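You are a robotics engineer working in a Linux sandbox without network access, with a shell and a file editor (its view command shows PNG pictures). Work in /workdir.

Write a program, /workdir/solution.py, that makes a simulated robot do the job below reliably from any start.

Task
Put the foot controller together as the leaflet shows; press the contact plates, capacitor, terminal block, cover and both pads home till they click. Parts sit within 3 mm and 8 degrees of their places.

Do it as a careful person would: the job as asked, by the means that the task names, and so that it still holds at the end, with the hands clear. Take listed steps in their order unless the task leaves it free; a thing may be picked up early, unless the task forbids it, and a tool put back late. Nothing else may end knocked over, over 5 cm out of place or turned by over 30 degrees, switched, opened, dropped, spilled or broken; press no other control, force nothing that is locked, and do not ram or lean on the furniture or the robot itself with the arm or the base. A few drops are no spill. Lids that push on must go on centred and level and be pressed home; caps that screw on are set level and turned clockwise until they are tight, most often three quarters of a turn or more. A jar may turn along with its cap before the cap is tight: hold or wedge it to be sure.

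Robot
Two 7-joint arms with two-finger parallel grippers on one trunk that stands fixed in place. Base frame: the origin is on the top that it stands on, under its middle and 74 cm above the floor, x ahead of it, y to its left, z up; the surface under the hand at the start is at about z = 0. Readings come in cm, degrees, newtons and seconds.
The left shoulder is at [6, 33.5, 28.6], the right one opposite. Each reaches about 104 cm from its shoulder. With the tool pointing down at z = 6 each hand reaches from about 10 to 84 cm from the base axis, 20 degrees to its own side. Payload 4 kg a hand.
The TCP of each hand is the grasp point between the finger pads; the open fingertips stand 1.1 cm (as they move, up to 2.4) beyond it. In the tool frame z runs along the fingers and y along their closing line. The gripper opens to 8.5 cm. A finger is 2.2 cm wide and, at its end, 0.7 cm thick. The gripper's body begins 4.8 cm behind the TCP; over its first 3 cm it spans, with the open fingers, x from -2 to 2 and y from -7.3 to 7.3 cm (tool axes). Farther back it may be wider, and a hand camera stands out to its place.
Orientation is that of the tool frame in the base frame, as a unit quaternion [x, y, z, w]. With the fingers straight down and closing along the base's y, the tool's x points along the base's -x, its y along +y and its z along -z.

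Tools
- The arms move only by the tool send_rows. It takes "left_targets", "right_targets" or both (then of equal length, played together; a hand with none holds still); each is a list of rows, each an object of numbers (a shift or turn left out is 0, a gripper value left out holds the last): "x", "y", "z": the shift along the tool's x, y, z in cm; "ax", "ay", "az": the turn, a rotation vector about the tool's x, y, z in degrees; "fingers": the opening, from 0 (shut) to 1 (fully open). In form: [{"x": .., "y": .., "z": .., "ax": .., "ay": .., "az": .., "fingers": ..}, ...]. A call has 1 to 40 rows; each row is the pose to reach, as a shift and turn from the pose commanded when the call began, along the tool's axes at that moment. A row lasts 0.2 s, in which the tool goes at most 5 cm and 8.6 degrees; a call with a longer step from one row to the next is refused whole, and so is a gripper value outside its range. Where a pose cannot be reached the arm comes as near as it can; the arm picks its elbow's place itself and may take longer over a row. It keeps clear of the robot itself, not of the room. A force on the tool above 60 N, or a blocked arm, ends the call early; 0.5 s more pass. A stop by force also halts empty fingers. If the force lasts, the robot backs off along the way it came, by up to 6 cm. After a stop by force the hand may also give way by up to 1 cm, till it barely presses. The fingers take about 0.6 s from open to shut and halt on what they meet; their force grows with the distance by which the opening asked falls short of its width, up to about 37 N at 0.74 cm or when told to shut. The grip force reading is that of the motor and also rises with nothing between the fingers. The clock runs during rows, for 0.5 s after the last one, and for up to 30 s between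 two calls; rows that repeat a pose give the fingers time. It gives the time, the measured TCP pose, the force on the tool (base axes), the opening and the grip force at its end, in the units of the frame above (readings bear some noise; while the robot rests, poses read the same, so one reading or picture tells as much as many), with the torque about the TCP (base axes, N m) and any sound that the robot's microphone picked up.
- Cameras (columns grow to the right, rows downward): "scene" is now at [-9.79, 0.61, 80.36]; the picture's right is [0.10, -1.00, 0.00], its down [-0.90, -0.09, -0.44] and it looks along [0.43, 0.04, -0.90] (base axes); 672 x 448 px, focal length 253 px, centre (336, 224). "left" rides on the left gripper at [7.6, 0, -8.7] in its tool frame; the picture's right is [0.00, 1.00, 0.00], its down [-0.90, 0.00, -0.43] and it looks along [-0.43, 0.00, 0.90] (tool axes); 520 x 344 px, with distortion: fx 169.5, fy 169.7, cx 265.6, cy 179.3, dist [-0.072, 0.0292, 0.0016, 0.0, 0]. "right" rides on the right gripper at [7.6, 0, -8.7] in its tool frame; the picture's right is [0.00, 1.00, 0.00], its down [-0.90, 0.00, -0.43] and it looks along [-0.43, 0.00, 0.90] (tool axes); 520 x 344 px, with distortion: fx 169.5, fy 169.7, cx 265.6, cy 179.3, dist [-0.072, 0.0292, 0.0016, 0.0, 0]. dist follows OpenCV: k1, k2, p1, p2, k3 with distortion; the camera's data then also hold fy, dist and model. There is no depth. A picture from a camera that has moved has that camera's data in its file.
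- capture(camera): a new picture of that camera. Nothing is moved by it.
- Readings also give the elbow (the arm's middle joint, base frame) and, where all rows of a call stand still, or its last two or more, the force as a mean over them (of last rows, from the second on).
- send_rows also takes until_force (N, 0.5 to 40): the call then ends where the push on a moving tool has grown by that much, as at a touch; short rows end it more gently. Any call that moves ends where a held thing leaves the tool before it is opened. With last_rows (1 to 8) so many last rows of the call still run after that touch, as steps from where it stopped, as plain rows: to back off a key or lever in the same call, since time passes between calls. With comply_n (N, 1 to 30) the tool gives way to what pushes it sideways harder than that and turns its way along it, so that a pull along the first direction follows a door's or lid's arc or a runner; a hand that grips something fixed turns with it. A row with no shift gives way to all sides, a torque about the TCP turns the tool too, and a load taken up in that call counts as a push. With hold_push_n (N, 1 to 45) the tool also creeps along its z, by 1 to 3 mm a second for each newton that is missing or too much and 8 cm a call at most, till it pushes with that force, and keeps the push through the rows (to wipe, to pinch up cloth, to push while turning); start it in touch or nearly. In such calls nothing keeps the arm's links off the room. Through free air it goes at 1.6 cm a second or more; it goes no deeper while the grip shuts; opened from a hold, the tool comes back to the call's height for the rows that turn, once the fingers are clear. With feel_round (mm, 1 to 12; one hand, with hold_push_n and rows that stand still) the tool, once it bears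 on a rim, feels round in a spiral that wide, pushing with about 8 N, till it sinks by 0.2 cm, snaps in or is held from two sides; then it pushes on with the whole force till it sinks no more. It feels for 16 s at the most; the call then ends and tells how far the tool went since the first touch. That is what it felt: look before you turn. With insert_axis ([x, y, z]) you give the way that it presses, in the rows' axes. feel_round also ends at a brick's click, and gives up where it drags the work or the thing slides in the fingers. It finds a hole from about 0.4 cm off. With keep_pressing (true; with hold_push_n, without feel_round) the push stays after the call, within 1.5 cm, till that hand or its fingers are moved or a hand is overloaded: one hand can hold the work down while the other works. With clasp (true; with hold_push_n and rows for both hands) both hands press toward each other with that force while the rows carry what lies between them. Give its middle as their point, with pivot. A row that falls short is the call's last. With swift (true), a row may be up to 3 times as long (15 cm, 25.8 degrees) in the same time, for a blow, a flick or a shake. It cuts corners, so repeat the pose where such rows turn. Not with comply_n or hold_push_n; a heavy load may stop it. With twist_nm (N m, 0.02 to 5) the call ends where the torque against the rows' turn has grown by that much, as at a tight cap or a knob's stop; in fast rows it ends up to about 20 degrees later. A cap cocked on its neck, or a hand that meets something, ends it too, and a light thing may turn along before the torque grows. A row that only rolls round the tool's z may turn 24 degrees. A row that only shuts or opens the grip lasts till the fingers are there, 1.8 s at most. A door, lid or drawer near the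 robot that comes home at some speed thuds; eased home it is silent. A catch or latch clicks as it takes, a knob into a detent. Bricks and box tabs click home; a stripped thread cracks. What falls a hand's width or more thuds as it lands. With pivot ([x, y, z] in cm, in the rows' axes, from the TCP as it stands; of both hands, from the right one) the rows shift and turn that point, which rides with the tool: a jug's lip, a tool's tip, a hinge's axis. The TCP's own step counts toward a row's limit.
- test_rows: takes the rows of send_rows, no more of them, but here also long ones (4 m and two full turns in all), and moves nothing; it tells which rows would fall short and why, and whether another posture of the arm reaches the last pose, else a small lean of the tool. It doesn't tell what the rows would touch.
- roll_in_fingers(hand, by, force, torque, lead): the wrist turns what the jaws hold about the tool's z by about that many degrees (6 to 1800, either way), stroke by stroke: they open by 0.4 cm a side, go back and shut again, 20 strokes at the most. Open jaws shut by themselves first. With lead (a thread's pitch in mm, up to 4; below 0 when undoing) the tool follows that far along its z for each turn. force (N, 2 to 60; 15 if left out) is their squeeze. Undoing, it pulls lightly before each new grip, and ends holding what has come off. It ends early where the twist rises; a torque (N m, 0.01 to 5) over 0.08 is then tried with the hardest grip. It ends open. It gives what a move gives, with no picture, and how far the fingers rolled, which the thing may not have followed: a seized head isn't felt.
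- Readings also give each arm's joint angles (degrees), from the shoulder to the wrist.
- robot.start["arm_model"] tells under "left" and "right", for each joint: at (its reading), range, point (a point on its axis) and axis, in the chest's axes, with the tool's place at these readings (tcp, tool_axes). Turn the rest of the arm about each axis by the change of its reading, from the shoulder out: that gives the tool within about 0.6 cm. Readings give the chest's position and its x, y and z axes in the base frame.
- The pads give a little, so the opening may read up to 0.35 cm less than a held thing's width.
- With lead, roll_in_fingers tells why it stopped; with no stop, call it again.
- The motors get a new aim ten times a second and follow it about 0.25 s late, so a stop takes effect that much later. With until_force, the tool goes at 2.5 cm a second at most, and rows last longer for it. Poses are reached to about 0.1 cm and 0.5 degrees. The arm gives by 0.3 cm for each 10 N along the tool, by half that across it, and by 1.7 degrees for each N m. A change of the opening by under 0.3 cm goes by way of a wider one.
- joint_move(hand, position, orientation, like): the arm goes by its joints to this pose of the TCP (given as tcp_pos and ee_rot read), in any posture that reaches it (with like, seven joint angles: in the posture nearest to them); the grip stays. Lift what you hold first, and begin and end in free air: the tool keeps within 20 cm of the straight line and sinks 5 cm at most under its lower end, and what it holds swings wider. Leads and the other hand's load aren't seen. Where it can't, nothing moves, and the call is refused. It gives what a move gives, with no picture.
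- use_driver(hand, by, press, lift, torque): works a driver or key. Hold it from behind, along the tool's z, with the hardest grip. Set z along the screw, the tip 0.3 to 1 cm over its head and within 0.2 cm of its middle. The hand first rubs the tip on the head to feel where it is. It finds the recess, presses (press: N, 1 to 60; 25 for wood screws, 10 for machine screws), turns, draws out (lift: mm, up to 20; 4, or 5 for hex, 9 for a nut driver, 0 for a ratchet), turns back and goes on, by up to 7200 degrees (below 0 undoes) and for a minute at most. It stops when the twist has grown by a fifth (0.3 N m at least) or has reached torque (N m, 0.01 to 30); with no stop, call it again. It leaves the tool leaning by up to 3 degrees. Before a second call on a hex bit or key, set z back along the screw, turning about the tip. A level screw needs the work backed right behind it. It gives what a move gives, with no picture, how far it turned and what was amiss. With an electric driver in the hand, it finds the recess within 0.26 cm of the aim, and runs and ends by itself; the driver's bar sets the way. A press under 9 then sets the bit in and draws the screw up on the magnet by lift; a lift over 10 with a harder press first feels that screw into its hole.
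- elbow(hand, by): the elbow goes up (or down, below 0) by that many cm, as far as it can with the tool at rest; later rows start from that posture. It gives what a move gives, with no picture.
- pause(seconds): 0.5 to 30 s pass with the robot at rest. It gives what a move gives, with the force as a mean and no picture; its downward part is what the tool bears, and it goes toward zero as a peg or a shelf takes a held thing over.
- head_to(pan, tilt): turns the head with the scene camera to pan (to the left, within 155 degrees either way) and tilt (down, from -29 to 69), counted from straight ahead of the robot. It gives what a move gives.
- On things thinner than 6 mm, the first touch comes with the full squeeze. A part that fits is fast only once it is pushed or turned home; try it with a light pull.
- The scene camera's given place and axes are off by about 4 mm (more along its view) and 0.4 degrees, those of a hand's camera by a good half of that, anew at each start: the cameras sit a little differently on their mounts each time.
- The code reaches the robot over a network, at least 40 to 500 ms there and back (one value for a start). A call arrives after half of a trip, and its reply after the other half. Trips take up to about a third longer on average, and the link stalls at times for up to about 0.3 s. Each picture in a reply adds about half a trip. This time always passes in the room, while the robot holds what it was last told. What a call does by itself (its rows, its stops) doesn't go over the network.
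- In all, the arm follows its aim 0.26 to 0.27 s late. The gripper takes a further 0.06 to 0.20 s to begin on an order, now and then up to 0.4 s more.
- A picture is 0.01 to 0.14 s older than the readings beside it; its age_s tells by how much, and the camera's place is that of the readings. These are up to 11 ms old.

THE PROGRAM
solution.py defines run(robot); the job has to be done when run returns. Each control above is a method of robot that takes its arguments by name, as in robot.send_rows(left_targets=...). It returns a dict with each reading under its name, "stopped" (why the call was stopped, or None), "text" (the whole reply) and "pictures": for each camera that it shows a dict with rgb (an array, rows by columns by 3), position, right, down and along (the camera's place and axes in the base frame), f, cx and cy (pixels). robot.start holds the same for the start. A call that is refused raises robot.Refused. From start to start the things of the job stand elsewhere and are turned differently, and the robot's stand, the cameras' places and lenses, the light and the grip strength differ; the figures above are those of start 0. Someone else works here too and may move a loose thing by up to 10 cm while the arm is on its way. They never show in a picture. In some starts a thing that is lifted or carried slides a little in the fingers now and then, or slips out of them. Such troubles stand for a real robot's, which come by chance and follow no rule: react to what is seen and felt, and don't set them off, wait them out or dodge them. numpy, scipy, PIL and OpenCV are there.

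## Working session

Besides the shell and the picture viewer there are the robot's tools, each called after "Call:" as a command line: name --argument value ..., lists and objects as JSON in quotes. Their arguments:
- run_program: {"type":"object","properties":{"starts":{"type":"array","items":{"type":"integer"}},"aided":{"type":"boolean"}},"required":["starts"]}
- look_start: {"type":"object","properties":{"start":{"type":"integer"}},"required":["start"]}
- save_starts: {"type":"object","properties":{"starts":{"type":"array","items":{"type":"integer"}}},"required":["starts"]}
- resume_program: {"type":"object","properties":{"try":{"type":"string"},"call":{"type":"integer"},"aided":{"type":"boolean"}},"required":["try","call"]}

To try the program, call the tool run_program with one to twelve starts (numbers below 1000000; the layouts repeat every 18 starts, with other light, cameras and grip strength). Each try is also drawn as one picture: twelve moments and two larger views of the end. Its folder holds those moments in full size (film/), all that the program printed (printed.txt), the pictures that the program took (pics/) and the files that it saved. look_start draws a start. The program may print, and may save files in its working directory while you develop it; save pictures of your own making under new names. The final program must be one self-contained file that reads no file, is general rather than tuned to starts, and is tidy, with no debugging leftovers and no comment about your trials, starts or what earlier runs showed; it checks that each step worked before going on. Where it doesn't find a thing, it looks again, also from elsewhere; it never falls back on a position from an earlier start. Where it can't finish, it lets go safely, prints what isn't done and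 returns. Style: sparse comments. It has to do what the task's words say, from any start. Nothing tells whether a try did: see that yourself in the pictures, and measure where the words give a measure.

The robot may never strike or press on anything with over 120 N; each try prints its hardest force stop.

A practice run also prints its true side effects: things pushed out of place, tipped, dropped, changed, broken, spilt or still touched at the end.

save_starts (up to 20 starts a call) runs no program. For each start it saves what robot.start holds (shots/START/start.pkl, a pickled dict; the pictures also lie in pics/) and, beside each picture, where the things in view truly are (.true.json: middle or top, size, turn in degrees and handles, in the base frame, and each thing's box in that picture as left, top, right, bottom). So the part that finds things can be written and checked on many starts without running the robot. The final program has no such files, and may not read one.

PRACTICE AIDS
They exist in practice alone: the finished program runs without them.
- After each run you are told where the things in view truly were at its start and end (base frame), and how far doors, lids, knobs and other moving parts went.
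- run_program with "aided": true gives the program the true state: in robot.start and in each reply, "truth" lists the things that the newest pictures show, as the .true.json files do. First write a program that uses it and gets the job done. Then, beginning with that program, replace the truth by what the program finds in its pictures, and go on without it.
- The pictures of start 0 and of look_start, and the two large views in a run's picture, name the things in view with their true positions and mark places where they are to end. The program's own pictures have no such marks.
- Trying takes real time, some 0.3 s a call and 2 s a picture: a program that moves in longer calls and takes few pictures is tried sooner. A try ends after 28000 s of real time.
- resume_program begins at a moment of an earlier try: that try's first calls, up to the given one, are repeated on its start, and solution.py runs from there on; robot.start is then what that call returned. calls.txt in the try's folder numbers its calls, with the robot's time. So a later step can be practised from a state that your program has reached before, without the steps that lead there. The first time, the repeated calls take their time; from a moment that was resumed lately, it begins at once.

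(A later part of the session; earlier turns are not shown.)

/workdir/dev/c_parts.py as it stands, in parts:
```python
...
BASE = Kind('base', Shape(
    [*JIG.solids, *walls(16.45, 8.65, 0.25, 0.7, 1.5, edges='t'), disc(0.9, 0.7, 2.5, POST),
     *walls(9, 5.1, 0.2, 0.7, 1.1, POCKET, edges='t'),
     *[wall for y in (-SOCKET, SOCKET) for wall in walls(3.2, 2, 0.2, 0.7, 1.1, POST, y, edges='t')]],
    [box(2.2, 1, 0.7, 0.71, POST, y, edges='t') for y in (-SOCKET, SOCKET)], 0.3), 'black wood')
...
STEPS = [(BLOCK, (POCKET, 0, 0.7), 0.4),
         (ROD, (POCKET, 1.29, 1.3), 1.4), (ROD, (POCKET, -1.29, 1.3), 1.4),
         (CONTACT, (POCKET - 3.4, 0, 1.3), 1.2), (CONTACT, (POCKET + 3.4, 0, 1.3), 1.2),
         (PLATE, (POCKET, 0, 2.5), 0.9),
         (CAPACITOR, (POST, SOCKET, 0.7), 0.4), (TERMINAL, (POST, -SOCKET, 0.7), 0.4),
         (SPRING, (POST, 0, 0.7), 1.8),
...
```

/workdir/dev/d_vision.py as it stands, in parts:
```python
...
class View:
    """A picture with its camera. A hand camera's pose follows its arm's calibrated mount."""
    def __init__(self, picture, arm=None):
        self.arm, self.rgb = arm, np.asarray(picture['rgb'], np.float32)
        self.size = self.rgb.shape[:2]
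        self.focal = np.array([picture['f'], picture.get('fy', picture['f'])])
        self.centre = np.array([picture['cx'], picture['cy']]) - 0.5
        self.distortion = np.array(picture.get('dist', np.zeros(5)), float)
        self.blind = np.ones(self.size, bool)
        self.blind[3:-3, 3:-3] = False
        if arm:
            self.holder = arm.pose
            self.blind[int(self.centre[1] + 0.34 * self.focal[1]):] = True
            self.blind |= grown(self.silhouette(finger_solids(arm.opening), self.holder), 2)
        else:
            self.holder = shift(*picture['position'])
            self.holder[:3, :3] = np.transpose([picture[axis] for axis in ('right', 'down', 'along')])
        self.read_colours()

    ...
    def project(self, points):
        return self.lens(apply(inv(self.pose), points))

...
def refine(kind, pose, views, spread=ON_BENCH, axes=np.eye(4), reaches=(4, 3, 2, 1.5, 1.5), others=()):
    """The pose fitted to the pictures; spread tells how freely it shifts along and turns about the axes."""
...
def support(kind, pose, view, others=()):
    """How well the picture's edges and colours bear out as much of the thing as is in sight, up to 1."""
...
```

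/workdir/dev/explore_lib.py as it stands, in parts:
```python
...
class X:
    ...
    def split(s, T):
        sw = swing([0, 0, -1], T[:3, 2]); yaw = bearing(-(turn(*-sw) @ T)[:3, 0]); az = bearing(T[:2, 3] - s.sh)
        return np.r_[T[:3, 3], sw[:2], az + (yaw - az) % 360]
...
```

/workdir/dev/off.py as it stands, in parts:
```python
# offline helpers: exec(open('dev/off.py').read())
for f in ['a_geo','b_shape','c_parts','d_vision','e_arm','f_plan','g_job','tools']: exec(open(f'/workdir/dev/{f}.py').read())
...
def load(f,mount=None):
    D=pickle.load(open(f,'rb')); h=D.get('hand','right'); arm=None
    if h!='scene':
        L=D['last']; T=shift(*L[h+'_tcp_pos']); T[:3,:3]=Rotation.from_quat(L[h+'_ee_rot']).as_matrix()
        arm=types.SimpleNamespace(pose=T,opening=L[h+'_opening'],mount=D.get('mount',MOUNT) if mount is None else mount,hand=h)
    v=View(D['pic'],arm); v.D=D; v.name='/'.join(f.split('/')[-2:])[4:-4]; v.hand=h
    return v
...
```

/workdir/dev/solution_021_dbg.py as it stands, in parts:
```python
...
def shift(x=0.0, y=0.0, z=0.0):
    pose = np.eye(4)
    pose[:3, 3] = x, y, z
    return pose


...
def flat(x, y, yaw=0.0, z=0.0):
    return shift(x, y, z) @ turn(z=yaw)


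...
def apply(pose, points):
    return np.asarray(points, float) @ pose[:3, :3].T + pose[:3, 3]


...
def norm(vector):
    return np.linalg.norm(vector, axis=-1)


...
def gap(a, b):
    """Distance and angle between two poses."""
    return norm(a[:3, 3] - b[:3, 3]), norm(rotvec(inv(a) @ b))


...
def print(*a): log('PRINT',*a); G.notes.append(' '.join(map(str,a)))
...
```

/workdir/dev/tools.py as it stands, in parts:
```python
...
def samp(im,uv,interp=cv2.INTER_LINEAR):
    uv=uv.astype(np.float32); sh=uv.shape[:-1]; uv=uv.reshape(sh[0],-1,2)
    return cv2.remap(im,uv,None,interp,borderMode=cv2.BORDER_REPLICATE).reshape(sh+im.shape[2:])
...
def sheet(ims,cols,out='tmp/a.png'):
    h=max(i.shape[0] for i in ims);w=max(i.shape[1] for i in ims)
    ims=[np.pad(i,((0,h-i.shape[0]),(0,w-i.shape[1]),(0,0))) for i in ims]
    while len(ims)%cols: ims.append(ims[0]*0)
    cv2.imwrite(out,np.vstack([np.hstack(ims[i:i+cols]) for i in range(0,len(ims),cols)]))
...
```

Call:
run_program --starts '[100,101,102,103,104,105,106,107,108,109]'

```text
start 100: the program ran to its end; ended at 582 s after 331 calls; force stops 0; side effects: none; picture: runs/023_start100/film.png
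truly, at the start (base frame, cm): porcelain block middle [10.6, 20.9, 1.3], turned 138.0 degrees; carbon rod middle [31.4, 35.5, 1.4], turned -90.0 degrees; carbon rod middle [36.4, 35.5, 1.4], turned -90.0 degrees; porcelain plate middle [10.3, 9.7, 0.4], turned -62.0 degrees; return spring middle [13.5, 29.2, 1.1], turned 83.0 degrees; plunger middle [38.4, 7.4, 1.7], turned -156.0 degrees; contact plate middle [44.6, 34.8, 1.1], turned -3.0 degrees; contact plate middle [24.5, 27.4, 1.1], turned 34.0 degrees; capacitor middle [41.6, 23.0, 1.0], turned -118.0 degrees; terminal block middle [17.1, 12.0, 0.9], turned 164.0 degrees; controller cover middle [21.9, -8.3, 2.0], turned 166.0 degrees; toe pad middle [35.3, -5.5, 0.6], turned 56.0 degrees; heel pad middle [41.4, -14.4, 0.6], turned 32.0 degrees; controller leaflet middle [59.0, 14.5, 13.3], turned -93.0 degrees; controller base middle [26.4, 12.0, 1.3], turned -90.0 degrees; folded blue t-shirt middle [23.6, 53.5, 3.1], turned -89.0 degrees
truly, at the end (base frame, cm): porcelain block middle [26.3, 15.1, 2.0], turned -90.0 degrees; carbon rod middle [27.6, 15.1, 1.9], turned 90.0 degrees; plunger middle [26.3, 7.0, 3.2], turned -114.0 degrees; contact plate middle [26.3, 11.7, 2.4], turned -91.0 degrees; capacitor middle [29.2, 7.1, 1.7], turned 89.0 degrees; controller cover middle [26.3, 11.9, 3.1], turned -90.0 degrees; toe pad middle [26.3, 7.0, 4.7], turned 91.0 degrees; heel pad middle [26.3, 13.4, 4.9], turned 89.0 degrees; top end bell middle [24.9, -70.0, 2.5], turned -90.0 degrees; folded blue t-shirt middle [23.6, 53.5, 3.1], turned -89.0 degrees; red sock middle [27.1, 76.2, 0.7], its own corners (two of the hem, then the upper outer ends) [[13.8, 88.8, 1.5], [22.6, 69.3, 0.3], [44.6, 67.9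, 0.8], [44.6, 75.4, 1.3]], the middle of its top edge [25.3, 78.4, 0.5], 100% lying open; red sock middle [27.1, 76.3, 0.2], its own corners (two of the hem, then the upper outer ends) [[13.6, 89.1, 0.5], [22.5, 69.3, 0.1], [44.7, 67.9, 0.2], [44.6, 75.6, 0.2]], the middle of its top edge [25.3, 78.6, 0.1], 100% lying open; folded blue t-shirt middle [23.9, 53.9, 1.0], turned -91.0 degrees; bronze bush middle [31.9, -43.5, 0.9], turned -90.0 degrees; stud sleeve middle [39.9, -41.1, 4.5], turned -90.0 degrees; new gear middle [24.4, -94.5, 0.8], turned -90.0 degrees
The foot controller is assembled.

start 101: the program ran to its end; ended at 559 s after 341 calls; force stops 0; side effects: none; picture: runs/023_start101/film.png
truly, at the start (base frame, cm): porcelain block middle [53.2, 61.9, 1.3], turned 135.0 degrees; carbon rod middle [75.3, 51.9, 1.4], turned -136.0 degrees; carbon rod middle [79.1, 48.9, 1.4], turned -135.0 degrees; porcelain plate middle [45.9, 47.5, 0.4], turned 72.0 degrees; return spring middle [65.8, 49.7, 1.1], turned 105.0 degrees; plunger middle [62.5, 26.2, 1.7], turned -152.0 degrees; contact plate middle [61.0, 68.1, 1.1], turned 138.0 degrees; contact plate middle [68.4, 37.0, 1.1], turned 82.0 degrees; capacitor middle [59.6, 51.3, 1.0], turned -142.0 degrees; terminal block middle [91.3, 40.0, 0.9], turned -10.0 degrees; controller cover middle [39.6, 29.0, 2.0], turned -26.0 degrees; toe pad middle [29.3, 22.6, 0.6], turned 77.0 degrees; heel pad middle [50.5, 17.0, 0.6], turned 5.0 degrees; armature middle [36.6, 1.4, 6.7], turned -135.0 degrees; stud sleeve middle [31.5, -3.7, 4.5], turned -135.0 degrees; stud sleeve middle [27.4, -7.8, 4.5], turned -135.0 degrees
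truly, at the end (base frame, cm): controller cover middle [55.4, 39.3, 3.1], turned -135.0 degrees; toe pad middle [52.0, 35.9, 4.7], turned 106.0 degrees; heel pad middle [56.5, 40.3, 4.9], turned 45.0 degrees; stud sleeve middle [31.5, -3.7, 4.5], turned -135.0 degrees; stud sleeve middle [27.4, -7.8, 4.5], turned -135.0 degrees; motor leaflet middle [31.7, -31.0, 13.3], turned -135.0 degrees; armature middle [36.6, 1.4, 6.7], turned -135.0 degrees; bronze bush middle [24.0, 0.1, 0.9], turned -135.0 degrees; bronze bush middle [20.1, -3.8, 0.9], turned -135.0 degrees; oil ring middle [28.4, 4.5, 0.4], turned -135.0 degrees; studded end bell middle [16.9, 6.4, 6.0], turned -135.0 degrees; field ring middle [25.7, 14.6, 2.6], turned -135.0 degrees; thrust collar middle [19.4, -12.3, 0.4], turned -135.0 degrees; oil ring middle [33.2, 9.3, 0.4], turned -135.0 degrees
The foot controller is assembled.

start 102: the program ran to its end; ended at 533 s after 319 calls; force stops 0; side effects: none; picture: runs/023_start102/film.png
truly, at the start (base frame, cm): porcelain block middle [23.9, 33.6, 1.3], turned -48.0 degrees; carbon rod middle [31.4, 40.5, 1.4], turned -90.0 degrees; carbon rod middle [36.4, 40.5, 1.4], turned -90.0 degrees; porcelain plate middle [39.2, 23.7, 0.4], turned -173.0 degrees; return spring middle [15.3, 3.8, 1.1], turned -98.0 degrees; plunger middle [36.7, -6.7, 1.7], turned -80.0 degrees; contact plate middle [41.4, 32.3, 1.1], turned 120.0 degrees; contact plate middle [48.3, 16.4, 1.1], turned -117.0 degrees; capacitor middle [9.7, 21.6, 1.0], turned 111.0 degrees; terminal block middle [25.6, 2.6, 0.9], turned -16.0 degrees; controller cover middle [16.9, -7.8, 2.0], turned 13.0 degrees; toe pad middle [41.5, 7.3, 0.6],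 turned -59.0 degrees; heel pad middle [44.7, -13.9, 0.6], turned -17.0 degrees; armature middle [39.9, -23.1, 6.7], turned -90.0 degrees; folded blue t-shirt middle [23.6, 58.5, 3.1], turned -89.0 degrees; oil ring middle [31.9, -19.9, 0.4], turned -90.0 degrees
truly, at the end (base frame, cm): porcelain block middle [26.4, 20.1, 2.0], turned -90.0 degrees; carbon rod middle [27.7, 20.0, 1.9], turned -90.0 degrees; carbon rod middle [25.0, 20.1, 1.9], turned -90.0 degrees; porcelain plate middle [26.4, 20.1, 2.9], turned -90.0 degrees; contact plate middle [26.3, 16.7, 2.4], turned 89.0 degrees; contact plate middle [26.4, 23.5, 2.4], turned -90.0 degrees; capacitor middle [29.3, 12.2, 1.7], turned -90.0 degrees; controller cover middle [26.4, 17.0, 3.1], turned -90.0 degrees; toe pad middle [26.4, 12.1, 4.7], turned -49.0 degrees; heel pad middle [26.4, 18.5, 4.9], turned 90.0 degrees; top end bell middle [24.9, -65.0, 2.5], turned -90.0 degrees; folded blue t-shirt middle [23.6, 58.5, 3.1], turned -89.0 degrees; folded blue t-shirt middle [23.9, 58.9, 1.0], turned -91.0 degrees; red sock middle [27.1, 81.2, 0.7], its own corners (two of the hem, then the upper outer ends) [[13.7, 93.8, 1.5], [22.5, 74.3, 0.3], [44.6, 72.9, 0.8], [44.5, 80.4, 1.3]], the middle of its top edge [25.3, 83.5, 0.5], 100% lying open; red sock middle [27.1, 81.3, 0.2], its own corners (two of the hem, then the upper outer ends) [[13.6, 94.1, 0.5], [22.5, 74.3, 0.1], [44.7, 72.9, 0.2], [44.6, 80.6, 0.2]], the middle of its top edge [25.2, 83.6, 0.1], 100% lying open; new gear middle [24.4, -89.5, 0.8], turned -90.0 degrees
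The foot controller is assembled.

start 103: the program ran to its end; ended at 660 s after 328 calls; force stops 0; side effects: none; picture: runs/023_start103/film.png
truly, at the start (base frame, cm): porcelain block middle [38.7, 22.8, 1.3], turned -163.0 degrees; carbon rod middle [31.4, 35.5, 1.4], turned -90.0 degrees; carbon rod middle [36.4, 35.5, 1.4], turned -90.0 degrees; porcelain plate middle [4.7, 15.6, 0.4], turned 128.0 degrees; return spring middle [47.2, 26.7, 1.1], turned 56.0 degrees; plunger middle [15.5, 0.1, 1.7], turned 44.0 degrees; contact plate middle [42.3, 30.4, 1.1], turned -74.0 degrees; contact plate middle [39.8, 15.7, 1.1], turned 94.0 degrees; capacitor middle [18.2, 19.2, 1.0], turned -134.0 degrees; terminal block middle [46.6, 34.4, 0.9], turned -166.0 degrees; controller cover middle [27.6, -12.0, 2.0], turned 112.0 degrees; toe pad middle [48.4, -9.3, 0.6], turned 153.0 degrees; heel pad middle [42.2, 2.6, 0.6], turned 11.0 degrees; controller base middle [26.4, 12.0, 1.3], turned -90.0 degrees; controller leaflet middle [60.1, 16.1, 13.3], turned -90.0 degrees; folded blue t-shirt middle [23.6, 53.5, 3.1], turned -89.0 degrees
truly, at the end (base frame, cm): porcelain block middle [26.4, 15.1, 2.0], turned -90.0 degrees; porcelain plate middle [26.5, 15.1, 2.9], turned 90.0 degrees; plunger middle [26.4, 7.1, 3.2], turned -60.0 degrees; contact plate middle [26.5, 11.7, 2.4], turned -90.0 degrees; capacitor middle [29.3, 7.2, 1.7], turned 90.0 degrees; terminal block middle [23.5, 7.2, 1.6], turned -89.0 degrees; controller cover middle [26.4, 12.0, 3.1], turned -90.0 degrees; toe pad middle [26.4, 7.1, 4.7], turned 151.0 degrees; heel pad middle [26.4, 13.5, 4.9], turned 90.0 degrees; top end bell middle [24.9, -70.0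, 2.5], turned -90.0 degrees; folded blue t-shirt middle [23.6, 53.5, 3.1], turned -89.0 degrees; red sock middle [27.1, 76.2, 0.7], its own corners (two of the hem, then the upper outer ends) [[13.7, 88.8, 1.5], [22.5, 69.3, 0.3], [44.6, 67.9, 0.8], [44.5, 75.4, 1.3]], the middle of its top edge [25.3, 78.5, 0.5], 100% lying open; red sock middle [27.1, 76.3, 0.2], its own corners (two of the hem, then the upper outer ends) [[13.6, 89.1, 0.5], [22.5, 69.3, 0.1], [44.7, 67.9, 0.2], [44.6, 75.6, 0.2]], the middle of its top edge [25.2, 78.6, 0.1], 100% lying open; folded blue t-shirt middle [23.9, 53.9, 1.0], turned -91.0 degrees; thrust collar middle [37.4, -50.0, 0.4], turned -90.0 degrees; bronze bush middle [31.9, -43.5, 0.9], turned -90.0 degrees
The foot controller is assembled.

start 104: the program ran to its end; ended at 441 s after 287 calls; force stops 0; side effects: none; picture: runs/023_start104/film.png
truly, at the start (base frame, cm): porcelain block middle [8.8, 9.4, 1.3], turned 64.0 degrees; carbon rod middle [26.4, 35.5, 1.4], turned -90.0 degrees; carbon rod middle [31.4, 35.5, 1.4], turned -90.0 degrees; porcelain plate middle [9.0, 22.1, 0.4], turned -28.0 degrees; return spring middle [15.4, 23.2, 1.1], turned -34.0 degrees; plunger middle [39.4, 23.9, 1.7], turned 19.0 degrees; contact plate middle [37.0, 2.7, 1.1], turned 108.0 degrees; contact plate middle [34.4, 29.0, 1.1], turned -170.0 degrees; capacitor middle [26.3, 26.3, 1.0], turned 97.0 degrees; terminal block middle [39.5, -6.8, 0.9], turned -102.0 degrees; controller cover middle [20.6, -9.6, 2.0], turned -141.0 degrees; toe pad middle [35.0, -16.0, 0.6], turned 148.0 degrees; heel pad middle [38.6, 11.6, 0.6], turned 155.0 degrees; controller leaflet middle [54.6, 9.4, 13.3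], turned -93.0 degrees; armature middle [34.9, -28.1, 6.7], turned -90.0 degrees; controller base middle [21.4, 12.0, 1.3], turned -90.0 degrees
truly, at the end (base frame, cm): carbon rod middle [20.0, 15.0, 1.9], turned 90.0 degrees; carbon rod middle [22.7, 15.1, 1.9], turned 90.0 degrees; plunger middle [21.5, 7.2, 3.2], turned -98.0 degrees; contact plate middle [21.4, 11.7, 2.4], turned 89.0 degrees; contact plate middle [21.4, 18.5, 2.4], turned 90.0 degrees; capacitor middle [24.3, 7.2, 1.7], turned 90.0 degrees; terminal block middle [18.5, 7.2, 1.6], turned -90.0 degrees; controller cover middle [21.4, 12.0, 3.1], turned -90.0 degrees; toe pad middle [21.5, 7.2, 4.7], turned 130.0 degrees; heel pad middle [21.4, 13.5, 4.9], turned -90.0 degrees; top end bell middle [19.9, -70.0, 2.5], turned -90.0 degrees; red sock middle [22.1, 76.2, 0.7], its own corners (two of the hem, then the upper outer ends) [[8.7, 88.8, 1.5], [17.5, 69.3, 0.3], [39.6, 67.9, 0.8], [39.5, 75.4, 1.3]], the middle of its top edge [20.3, 78.4, 0.5], 100% lying open; red sock middle [22.1, 76.3, 0.2], its own corners (two of the hem, then the upper outer ends) [[8.6, 89.1, 0.5], [17.5, 69.3, 0.1], [39.7, 67.9, 0.2], [39.6, 75.6, 0.2]], the middle of its top edge [20.2, 78.6, 0.1], 100% lying open; folded blue t-shirt middle [18.6, 53.5, 3.1], turned -89.0 degrees; folded blue t-shirt middle [18.9, 53.9, 1.0], turned -91.0 degrees; thrust collar middle [32.4, -50.0, 0.4], turned -90.0 degrees
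The foot controller is assembled.

start 105: the program ran to its end; ended at 645 s after 372 calls; force stops 0; side effects: none; picture: runs/023_start105/film.png
truly, at the start (base frame, cm): porcelain block middle [23.0, 35.4, 1.3], turned -79.0 degrees; carbon rod middle [31.4, 35.5, 1.4], turned -90.0 degrees; carbon rod middle [36.4, 35.5, 1.4], turned -90.0 degrees; porcelain plate middle [43.1, 7.9, 0.4], turned -174.0 degrees; return spring middle [17.1, 28.9, 1.1], turned -79.0 degrees; plunger middle [32.1, -14.9, 1.7], turned 66.0 degrees; contact plate middle [11.7, 7.8, 1.1], turned -124.0 degrees; contact plate middle [17.7, 33.8, 1.1], turned 4.0 degrees; capacitor middle [43.0, 27.9, 1.0], turned -122.0 degrees; terminal block middle [28.6, -8.2, 0.9], turned -6.0 degrees; controller cover middle [13.8, -12.9, 2.0], turned -14.0 degrees; toe pad middle [15.7, 2.4, 0.6], turned 161.0 degrees; heel pad middle [39.0, -19.4, 0.6], turned -99.0 degrees; controller leaflet middle [59.8, 6.9, 13.3], turned -91.0 degrees; armature middle [39.9, -28.1, 6.7], turned -90.0 degrees; oil ring middle [31.9, -24.9, 0.4], turned -90.0 degrees
truly, at the end (base frame, cm): porcelain block middle [26.5, 15.1, 2.0], turned -90.0 degrees; porcelain plate middle [26.4, 15.1, 2.9], turned -90.0 degrees; return spring middle [26.4, 7.1, 1.8], turned -61.0 degrees; plunger middle [26.4, 7.1, 3.2], turned -24.0 degrees; contact plate middle [26.4, 11.7, 2.4], turned -91.0 degrees; capacitor middle [29.3, 7.1, 1.7], turned -91.0 degrees; terminal block middle [23.5, 7.2, 1.6], turned 89.0 degrees; controller cover middle [26.4, 12.0, 3.1], turned -90.0 degrees; toe pad middle [26.4, 7.1, 4.7], turned 140.0 degrees; heel pad middle [26.4, 13.5, 4.9], turned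 -90.0 degrees; top end bell middle [24.9, -70.0, 2.5], turned -90.0 degrees; folded blue t-shirt middle [23.6, 53.5, 3.1], turned -89.0 degrees; red sock middle [27.1, 76.2, 0.7], its own corners (two of the hem, then the upper outer ends) [[13.8, 88.8, 1.5], [22.6, 69.3, 0.3], [44.6, 67.9, 0.8], [44.6, 75.4, 1.3]], the middle of its top edge [25.3, 78.4, 0.5], 100% lying open; red sock middle [27.1, 76.3, 0.2], its own corners (two of the hem, then the upper outer ends) [[13.6, 89.1, 0.5], [22.5, 69.3, 0.1], [44.7, 67.9, 0.2], [44.6, 75.6, 0.2]], the middle of its top edge [25.3, 78.6, 0.1], 100% lying open; folded blue t-shirt middle [23.9, 53.9, 1.0], turned -91.0 degrees; thrust collar middle [37.4, -50.0, 0.4], turned -90.0 degrees
The contact plate: a catch does not hold.
The foot controller is assembled.

start 106: the program ran to its end; ended at 664 s after 337 calls; force stops 0; side effects: none; picture: runs/023_start106/film.png
truly, at the start (base frame, cm): porcelain block middle [35.1, 25.8, 1.3], turned -22.0 degrees; carbon rod middle [31.4, 35.5, 1.4], turned -90.0 degrees; carbon rod middle [36.4, 35.5, 1.4], turned -90.0 degrees; porcelain plate middle [47.4, 40.3, 0.4], turned -163.0 degrees; return spring middle [39.7, -9.8, 1.1], turned -3.0 degrees; plunger middle [42.1, 16.3, 1.7], turned -46.0 degrees; contact plate middle [7.9, 20.3, 1.1], turned -71.0 degrees; contact plate middle [36.0, 14.6, 1.1], turned 88.0 degrees; capacitor middle [19.9, 31.3, 1.0], turned -134.0 degrees; terminal block middle [41.0, -5.6, 0.9], turned -38.0 degrees; controller cover middle [23.2, -7.4, 2.0], turned -26.0 degrees; toe pad middle [37.1, -17.1, 0.6], turned 79.0 degrees; heel pad middle [48.3, -21.9, 0.6], turned -79.0 degrees; controller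 leaflet middle [60.4, 12.1, 13.3], turned -88.0 degrees; controller base middle [26.4, 12.0, 1.3], turned -90.0 degrees; folded blue t-shirt middle [23.6, 53.5, 3.1], turned -89.0 degrees
truly, at the end (base frame, cm): porcelain block middle [26.4, 15.2, 2.0], turned -90.0 degrees; porcelain plate middle [26.4, 15.2, 2.9], turned -90.0 degrees; plunger middle [26.3, 7.3, 3.2], turned 24.0 degrees; contact plate middle [26.4, 18.6, 2.4], turned 90.0 degrees; contact plate middle [26.4, 11.8, 2.4], turned 90.0 degrees; terminal block middle [23.5, 7.2, 1.6], turned -91.0 degrees; controller cover middle [26.4, 12.0, 3.1], turned -90.0 degrees; toe pad middle [26.3, 7.3, 4.7], turned 85.0 degrees; heel pad middle [26.4, 13.5, 4.9], turned -90.0 degrees; top end bell middle [24.9, -70.0, 2.5], turned -90.0 degrees; folded blue t-shirt middle [23.6, 53.5, 3.1], turned -89.0 degrees; red sock middle [27.1, 76.2, 0.7], its own corners (two of the hem, then the upper outer ends) [[13.7, 88.8, 1.5], [22.5, 69.3, 0.3], [44.6, 67.9, 0.8], [44.5, 75.4, 1.3]], the middle of its top edge [25.3, 78.5, 0.5], 100% lying open; red sock middle [27.1, 76.3, 0.2], its own corners (two of the hem, then the upper outer ends) [[13.6, 89.1, 0.5], [22.5, 69.3, 0.1], [44.7, 67.9, 0.2], [44.6, 75.6, 0.2]], the middle of its top edge [25.2, 78.6, 0.1], 100% lying open; folded blue t-shirt middle [23.9, 53.9, 1.0], turned -91.0 degrees; thrust collar middle [37.4, -50.0, 0.4], turned -90.0 degrees; bronze bush middle [31.9, -43.5, 0.9], turned -90.0 degrees
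The carbon rod: it slipped out.
The foot controller is assembled.

start 107: the program ran to its end; ended at 627 s after 335 calls; force stops 0; side effects: none; picture: runs/023_start107/film.png
truly, at the start (base frame, cm): porcelain block middle [14.5, 25.9, 1.3], turned -92.0 degrees; carbon rod middle [31.4, 36.0, 1.4], turned -90.0 degrees; carbon rod middle [36.4, 35.5, 1.4], turned -90.0 degrees; porcelain plate middle [39.3, 20.2, 0.4], turned 96.0 degrees; return spring middle [22.2, 0.0, 1.1], turned -158.0 degrees; plunger middle [42.1, 1.3, 1.7], turned 176.0 degrees; contact plate middle [28.5, 31.3, 1.1], turned -10.0 degrees; contact plate middle [42.7, 36.1, 1.1], turned -127.0 degrees; capacitor middle [45.0, 21.6, 1.0], turned 133.0 degrees; terminal block middle [15.3, 4.9, 0.9], turned -151.0 degrees; controller cover middle [20.0, -12.5, 2.0], turned -23.0 degrees; toe pad middle [40.3, 13.2, 0.6], turned 5.0 degrees; heel pad middle [38.1, -9.4, 0.6], turned 38.0 degrees; controller base middle [26.4, 12.0, 1.3], turned -90.0 degrees; folded blue t-shirt middle [23.6, 53.5, 3.1], turned -89.0 degrees; controller leaflet middle [62.1, 14.1, 13.3], turned -90.0 degrees
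truly, at the end (base frame, cm): porcelain block middle [26.4, 15.2, 2.0], turned -90.0 degrees; porcelain plate middle [26.5, 15.1, 2.9], turned 90.0 degrees; plunger middle [26.3, 7.1, 3.2], turned 170.0 degrees; contact plate middle [26.4, 18.6, 2.4], turned 90.0 degrees; contact plate middle [26.4, 11.8, 2.4], turned 90.0 degrees; capacitor middle [29.3, 7.2, 1.7], turned 90.0 degrees; terminal block middle [23.5, 7.2, 1.6], turned 90.0 degrees; controller cover middle [26.4, 12.0, 3.1], turned -90.0 degrees; toe pad middle [26.3, 7.1, 4.7], turned 88.0 degrees; heel pad middle [26.4, 13.5, 4.9], turned 90.0 degrees; top end bell middle [24.9, -70.0, 2.5], turned -90.0 degrees; folded blue t-shirt middle [23.6, 53.5, 3.1], turned -89.0 degrees; red sock middle [27.1, 76.2, 0.7], its own corners (two of the hem, then the upper outer ends) [[13.7, 88.8, 1.5], [22.5, 69.3, 0.3], [44.6, 67.9, 0.8], [44.5, 75.4, 1.3]], the middle of its top edge [25.3, 78.5, 0.5], 100% lying open; red sock middle [27.1, 76.3, 0.2], its own corners (two of the hem, then the upper outer ends) [[13.6, 89.1, 0.5], [22.5, 69.3, 0.1], [44.7, 67.9, 0.2], [44.6, 75.6, 0.2]], the middle of its top edge [25.2, 78.6, 0.1], 100% lying open; folded blue t-shirt middle [23.9, 53.9, 1.0], turned -91.0 degrees; bronze bush middle [31.9, -43.5, 0.9], turned -90.0 degrees
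The foot controller is assembled.

start 108: the program ran to its end; ended at 513 s after 317 calls; force stops 0; side effects: none; picture: runs/023_start108/film.png
truly, at the start (base frame, cm): porcelain block middle [16.2, 16.2, 1.3], turned -111.0 degrees; carbon rod middle [31.4, 35.5, 1.4], turned -90.0 degrees; carbon rod middle [36.4, 35.5, 1.4], turned -90.0 degrees; porcelain plate middle [42.1, 28.7, 0.4], turned 19.0 degrees; return spring middle [42.6, 5.4, 1.1], turned -77.0 degrees; plunger middle [40.9, 0.4, 1.7], turned -98.0 degrees; contact plate middle [34.4, 4.3, 1.1], turned 62.0 degrees; contact plate middle [34.3, 24.1, 1.1], turned -110.0 degrees; capacitor middle [45.8, 11.3, 1.0], turned 121.0 degrees; terminal block middle [25.5, 25.3, 0.9], turned -52.0 degrees; controller cover middle [19.5, -9.7, 2.0], turned 101.0 degrees; toe pad middle [44.0, -9.1, 0.6], turned -74.0 degrees; heel pad middle [31.8, -12.2, 0.6], turned 14.0 degrees; controller base middle [26.4, 12.0, 1.3], turned -90.0 degrees; controller leaflet middle [59.9, 10.8, 13.3], turned -89.0 degrees; folded blue t-shirt middle [23.6, 53.5, 3.1], turned -89.0 degrees
truly, at the end (base frame, cm): plunger middle [26.4, 7.2, 3.2], turned -100.0 degrees; controller cover middle [26.4, 12.0, 3.1], turned -90.0 degrees; toe pad middle [26.4, 7.2, 4.7], turned -29.0 degrees; heel pad middle [26.4, 13.5, 4.9], turned 90.0 degrees; top end bell middle [24.9, -70.0, 2.5], turned -90.0 degrees; folded blue t-shirt middle [23.6, 53.5, 3.1], turned -89.0 degrees; red sock middle [27.1, 76.2, 0.7], its own corners (two of the hem, then the upper outer ends) [[13.7, 88.8, 1.5], [22.5, 69.3, 0.3], [44.6, 67.9, 0.8], [44.5, 75.4, 1.3]], the middle of its top edge [25.3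, 78.5, 0.5], 100% lying open; red sock middle [27.1, 76.3, 0.2], its own corners (two of the hem, then the upper outer ends) [[13.6, 89.1, 0.5], [22.5, 69.3, 0.1], [44.7, 67.9, 0.2], [44.6, 75.6, 0.2]], the middle of its top edge [25.2, 78.6, 0.1], 100% lying open; folded blue t-shirt middle [23.9, 53.9, 1.0], turned -91.0 degrees; thrust collar middle [37.4, -50.0, 0.4], turned -90.0 degrees; bronze bush middle [31.9, -43.5, 0.9], turned -90.0 degrees; stud sleeve middle [39.9, -41.1, 4.5], turned -90.0 degrees; new gear middle [24.4, -94.5, 0.8], turned -90.0 degrees; motor leaflet middle [59.3, -54.5, 13.3], turned -90.0 degrees; scrap tray middle [37.4, -93.5, 1.1], turned -88.0 degrees; studded end bell middle [22.4, -38.5, 6.0], turned -90.0 degrees
The foot controller is assembled.

start 109: the program ran to its end; ended at 641 s after 326 calls; force stops 0; side effects: none; picture: runs/023_start109/film.png
truly, at the start (base frame, cm): porcelain block middle [41.6, 26.7, 1.3], turned 14.0 degrees; carbon rod middle [31.4, 35.5, 1.4], turned -90.0 degrees; carbon rod middle [36.4, 35.5, 1.4], turned -90.0 degrees; porcelain plate middle [42.8, 35.3, 0.4], turned -87.0 degrees; return spring middle [12.7, 2.6, 1.1], turned 132.0 degrees; plunger middle [32.1, 25.1, 1.7], turned 61.0 degrees; contact plate middle [13.3, 15.3, 1.1], turned -55.0 degrees; contact plate middle [20.3, 33.8, 1.1], turned -75.0 degrees; capacitor middle [33.7, -17.6, 1.0], turned 123.0 degrees; terminal block middle [44.6, 19.5, 0.9], turned -28.0 degrees; controller cover middle [18.5, -12.7, 2.0], turned 176.0 degrees; toe pad middle [20.4, -2.0, 0.6], turned 108.0 degrees; heel pad middle [35.0, -5.9, 0.6], turned -14.0 degrees; controller leaflet middle [59.1,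 4.0, 13.3], turned -85.0 degrees; controller base middle [26.4, 12.0, 1.3], turned -90.0 degrees; folded blue t-shirt middle [23.6, 53.5, 3.1], turned -89.0 degrees
truly, at the end (base frame, cm): porcelain block middle [26.4, 15.1, 2.0], turned 90.0 degrees; porcelain plate middle [26.3, 15.1, 2.9], turned 90.0 degrees; plunger middle [26.4, 7.1, 3.2], turned 41.0 degrees; contact plate middle [26.4, 18.5, 2.4], turned -91.0 degrees; contact plate middle [26.4, 11.7, 2.4], turned -90.0 degrees; capacitor middle [29.2, 7.2, 1.7], turned 90.0 degrees; terminal block middle [23.4, 7.2, 1.6], turned -90.0 degrees; controller cover middle [26.3, 12.0, 3.1], turned -90.0 degrees; toe pad middle [26.4, 7.1, 4.7], turned 64.0 degrees; heel pad middle [26.3, 13.5, 4.9], turned 90.0 degrees; top end bell middle [24.9, -70.0, 2.5], turned -90.0 degrees; folded blue t-shirt middle [23.6, 53.5, 3.1], turned -89.0 degrees; red sock middle [27.1, 76.2, 0.7], its own corners (two of the hem, then the upper outer ends) [[13.7, 88.8, 1.5], [22.5, 69.3, 0.3], [44.6, 67.9, 0.8], [44.5, 75.4, 1.3]], the middle of its top edge [25.3, 78.5, 0.5], 100% lying open; red sock middle [27.1, 76.3, 0.2], its own corners (two of the hem, then the upper outer ends) [[13.6, 89.1, 0.5], [22.5, 69.3, 0.1], [44.7, 67.9, 0.2], [44.6, 75.6, 0.2]], the middle of its top edge [25.2, 78.6, 0.1], 100% lying open; folded blue t-shirt middle [23.9, 53.9, 1.0], turned -91.0 degrees; thrust collar middle [37.4, -50.0, 0.4], turned -90.0 degrees
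The foot controller is assembled.
```

```bash
cd /workdir; ls runs/023_start105/pics | head -4; cat runs/023_start105/pics/$(ls runs/023_start105/pics | grep json | sed -n 8p) | tr -d ' \n' | cut -c1-500; cat > dev/verify.py <<'EOF'
# montage + measures of the hidden parts from a clean run's own pictures: python3 dev/verify.py NNN
exec(open('dev/off.py').read())
from multiprocessing import Pool
cv2.setNumThreads(1)
def one(d):
    n=int(d.split('start')[1]); L=n%18
    base=flat(55.42,39.3,-135) if L in(3,4,5,7,11) else flat(21.4 if L==14 else 26.4,17 if L in(8,12) else 12,-90)
    vs=[]
    for f in sorted(glob.glob(d+'/pics/*.png')):
        if 'scene' in f: continue
        P=json.load(open(f[:-4]+'.json'))
        if P['position'][2]>20 or norm(np.array(P['position'][:2])-base[:2,3])>13: continue
        P['rgb']=cv2.imread(f)[...,::-1]; v=View(P); v.name=f'{n} '+f.split('/')[-1][:3]; v.blind[240:]=True
        v.base=refine(BASE,base,[v],(.3,.3,.3,.3,.3,.3),reaches=(8,5,3,2,1.5)); vs.append(v)
    ims=[];txt=[]
    for idx in ((1,2),(8,),(5,9)):
        def fits(v): return [(STEPS[i][0],refine(STEPS[i][0],v.base@shift(*STEPS[i][1]),[v]),v.base@shift(*STEPS[i][1])) for i in idx]
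        sc=[min(support(k,p,v) for k,p,s in fits(v)) for v in vs]
        v=[v for v,s in zip(vs,sc) if s>max(sc)-.08][-1]
        txt+=[f'{k.name.split()[-1]} {norm((p-s)[:2,3]):.2f}cm'+(f'/{gap(p,s)[1]:.0f}deg' if k.period else '') for k,p,s in fits(v)]
        X,Y=np.meshgrid(np.arange(-8.5,8.5,.065),np.arange(4.8,-4.8,-.065))
        im=np.ascontiguousarray(samp(v.rgb,v.project(apply(v.base,np.stack([X,Y,X*0+2],-1))),cv2.INTER_CUBIC)[...,::-1].clip(0,255).astype(np.uint8))
        cv2.putText(im,v.name,(3,12),0,.4,(0,255,255),1); ims.append(im)
    return n,txt,ims
with Pool(2) as P: R=P.map(one,sorted(glob.glob(f'runs/{sys.argv[1]}_start*')))
for n,t,_ in R: print(n,'; '.join(t))
sheet([i for r in R for i in r[2]],6)
EOF
OMP_NUM_THREADS=1 OPENBLAS_NUM_THREADS=1 python3 dev/verify.py 023
```

```text
000_left.json
000_left.png
000_right.json
000_right.png
{"position":[23.3,7.95,16.68],"right":[-0.262,0.9651,0.0018],"down":[0.8708,0.2357,0.4314],"along":[0.4159,0.1146,-0.9021],"f":169.5,"cx":265.6,"cy":179.3,"fy":169.7,"dist":[-0.072,0.0292,0.0016,0.0,0],"model":"radial","age_s":0.042}
100 rod 0.05cm/0deg; rod 0.19cm/0deg; spring 0.06cm; plate 0.08cm/0deg; plunger 0.15cm
101 rod 0.08cm/0deg; rod 0.01cm/0deg; spring 0.09cm; plate 0.09cm/0deg; plunger 0.09cm
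102 rod 0.09cm/1deg; rod 0.11cm/1deg; spring 0.10cm; plate 0.21cm/0deg; plunger 0.25cm
103 rod 0.10cm/0deg; rod 0.10cm/0deg; spring 0.13cm; plate 0.21cm/0deg; plunger 0.10cm
104 rod 0.06cm/0deg; rod 0.02cm/1deg; spring 0.08cm; plate 0.09cm/1deg; plunger 0.13cm
105 rod 0.05cm/0deg; rod 0.19cm/1deg; spring 0.22cm; plate 0.14cm/0deg; plunger 0.07cm
106 rod 0.08cm/1deg; rod 0.08cm/0deg; spring 0.10cm; plate 0.26cm/1deg; plunger 0.12cm
107 rod 0.13cm/0deg; rod 0.15cm/1deg; spring 0.17cm; plate 0.18cm/1deg; plunger 0.15cm
108 rod 0.04cm/1deg; rod 0.02cm/0deg; spring 0.13cm; plate 0.06cm/0deg; plunger 0.08cm
109 rod 0.13cm/0deg; rod 0.07cm/1deg; spring 0.19cm; plate 0.17cm/0deg; plunger 0.05cm
```

View /workdir/tmp/a.png

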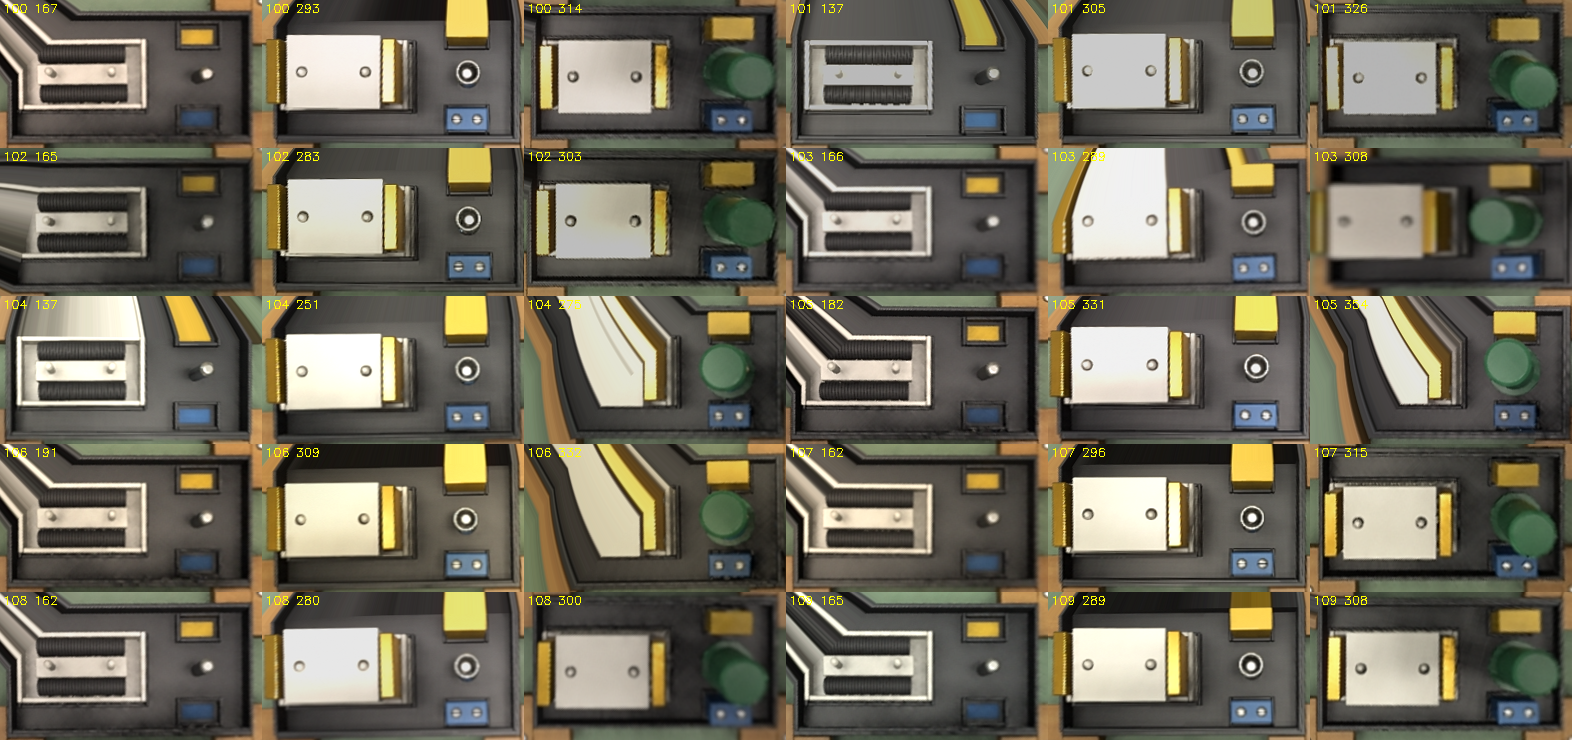

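Call:
save_starts --starts '[200,201,202,203,204,205,206,207,208,209,210,211,212,213,214,215,216,217,218,219]'

```text
shots/200: start.pkl, pics/000_scene.true.json, pics/000_right.true.json, pics/000_left.true.json
shots/201: start.pkl, pics/000_scene.true.json, pics/000_right.true.json, pics/000_left.true.json
shots/202: start.pkl, pics/000_scene.true.json, pics/000_right.true.json, pics/000_left.true.json
shots/203: start.pkl, pics/000_scene.true.json, pics/000_right.true.json, pics/000_left.true.json
shots/204: start.pkl, pics/000_scene.true.json, pics/000_right.true.json, pics/000_left.true.json
shots/205: start.pkl, pics/000_scene.true.json, pics/000_right.true.json, pics/000_left.true.json
shots/206: start.pkl, pics/000_scene.true.json, pics/000_right.true.json, pics/000_left.true.json
shots/207: start.pkl, pics/000_scene.true.json, pics/000_right.true.json, pics/000_left.true.json
shots/208: start.pkl, pics/000_scene.true.json, pics/000_right.true.json, pics/000_left.true.json
shots/209: start.pkl, pics/000_scene.true.json, pics/000_right.true.json, pics/000_left.true.json
shots/210: start.pkl, pics/000_scene.true.json, pics/000_right.true.json, pics/000_left.true.json
shots/211: start.pkl, pics/000_scene.true.json, pics/000_right.true.json, pics/000_left.true.json
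shots/212: start.pkl, pics/000_scene.true.json, pics/000_right.true.json, pics/000_left.true.json
shots/213: start.pkl, pics/000_scene.true.json, pics/000_right.true.json, pics/000_left.true.json
shots/214: start.pkl, pics/000_scene.true.json, pics/000_right.true.json, pics/000_left.true.json
shots/215: start.pkl, pics/000_scene.true.json, pics/000_right.true.json, pics/000_left.true.json
shots/216: start.pkl, pics/000_scene.true.json, pics/000_right.true.json, pics/000_left.true.json
shots/217: start.pkl, pics/000_scene.true.json, pics/000_right.true.json, pics/000_left.true.json
shots/218: start.pkl, pics/000_scene.true.json, pics/000_right.true.json, pics/000_left.true.json
shots/219: start.pkl, pics/000_scene.true.json, pics/000_right.true.json, pics/000_left.true.json
```

Call:
save_starts --starts '[220,221,222,223,224,225,226,227,228,229,230,231,232,233,234,235,236,237,238,239]'

```text
shots/220: start.pkl, pics/000_scene.true.json, pics/000_right.true.json, pics/000_left.true.json
shots/221: start.pkl, pics/000_scene.true.json, pics/000_right.true.json, pics/000_left.true.json
shots/222: start.pkl, pics/000_scene.true.json, pics/000_right.true.json, pics/000_left.true.json
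shots/223: start.pkl, pics/000_scene.true.json, pics/000_right.true.json, pics/000_left.true.json
shots/224: start.pkl, pics/000_scene.true.json, pics/000_right.true.json, pics/000_left.true.json
shots/225: start.pkl, pics/000_scene.true.json, pics/000_right.true.json, pics/000_left.true.json
shots/226: start.pkl, pics/000_scene.true.json, pics/000_right.true.json, pics/000_left.true.json
shots/227: start.pkl, pics/000_scene.true.json, pics/000_right.true.json, pics/000_left.true.json
shots/228: start.pkl, pics/000_scene.true.json, pics/000_right.true.json, pics/000_left.true.json
shots/229: start.pkl, pics/000_scene.true.json, pics/000_right.true.json, pics/000_left.true.json
shots/230: start.pkl, pics/000_scene.true.json, pics/000_right.true.json, pics/000_left.true.json
shots/231: start.pkl, pics/000_scene.true.json, pics/000_right.true.json, pics/000_left.true.json
shots/232: start.pkl, pics/000_scene.true.json, pics/000_right.true.json, pics/000_left.true.json
shots/233: start.pkl, pics/000_scene.true.json, pics/000_right.true.json, pics/000_left.true.json
shots/234: start.pkl, pics/000_scene.true.json, pics/000_right.true.json, pics/000_left.true.json
shots/235: start.pkl, pics/000_scene.true.json, pics/000_right.true.json, pics/000_left.true.json
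shots/236: start.pkl, pics/000_scene.true.json, pics/000_right.true.json, pics/000_left.true.json
shots/237: start.pkl, pics/000_scene.true.json, pics/000_right.true.json, pics/000_left.true.json
shots/238: start.pkl, pics/000_scene.true.json, pics/000_right.true.json, pics/000_left.true.json
shots/239: start.pkl, pics/000_scene.true.json, pics/000_right.true.json, pics/000_left.true.json
```

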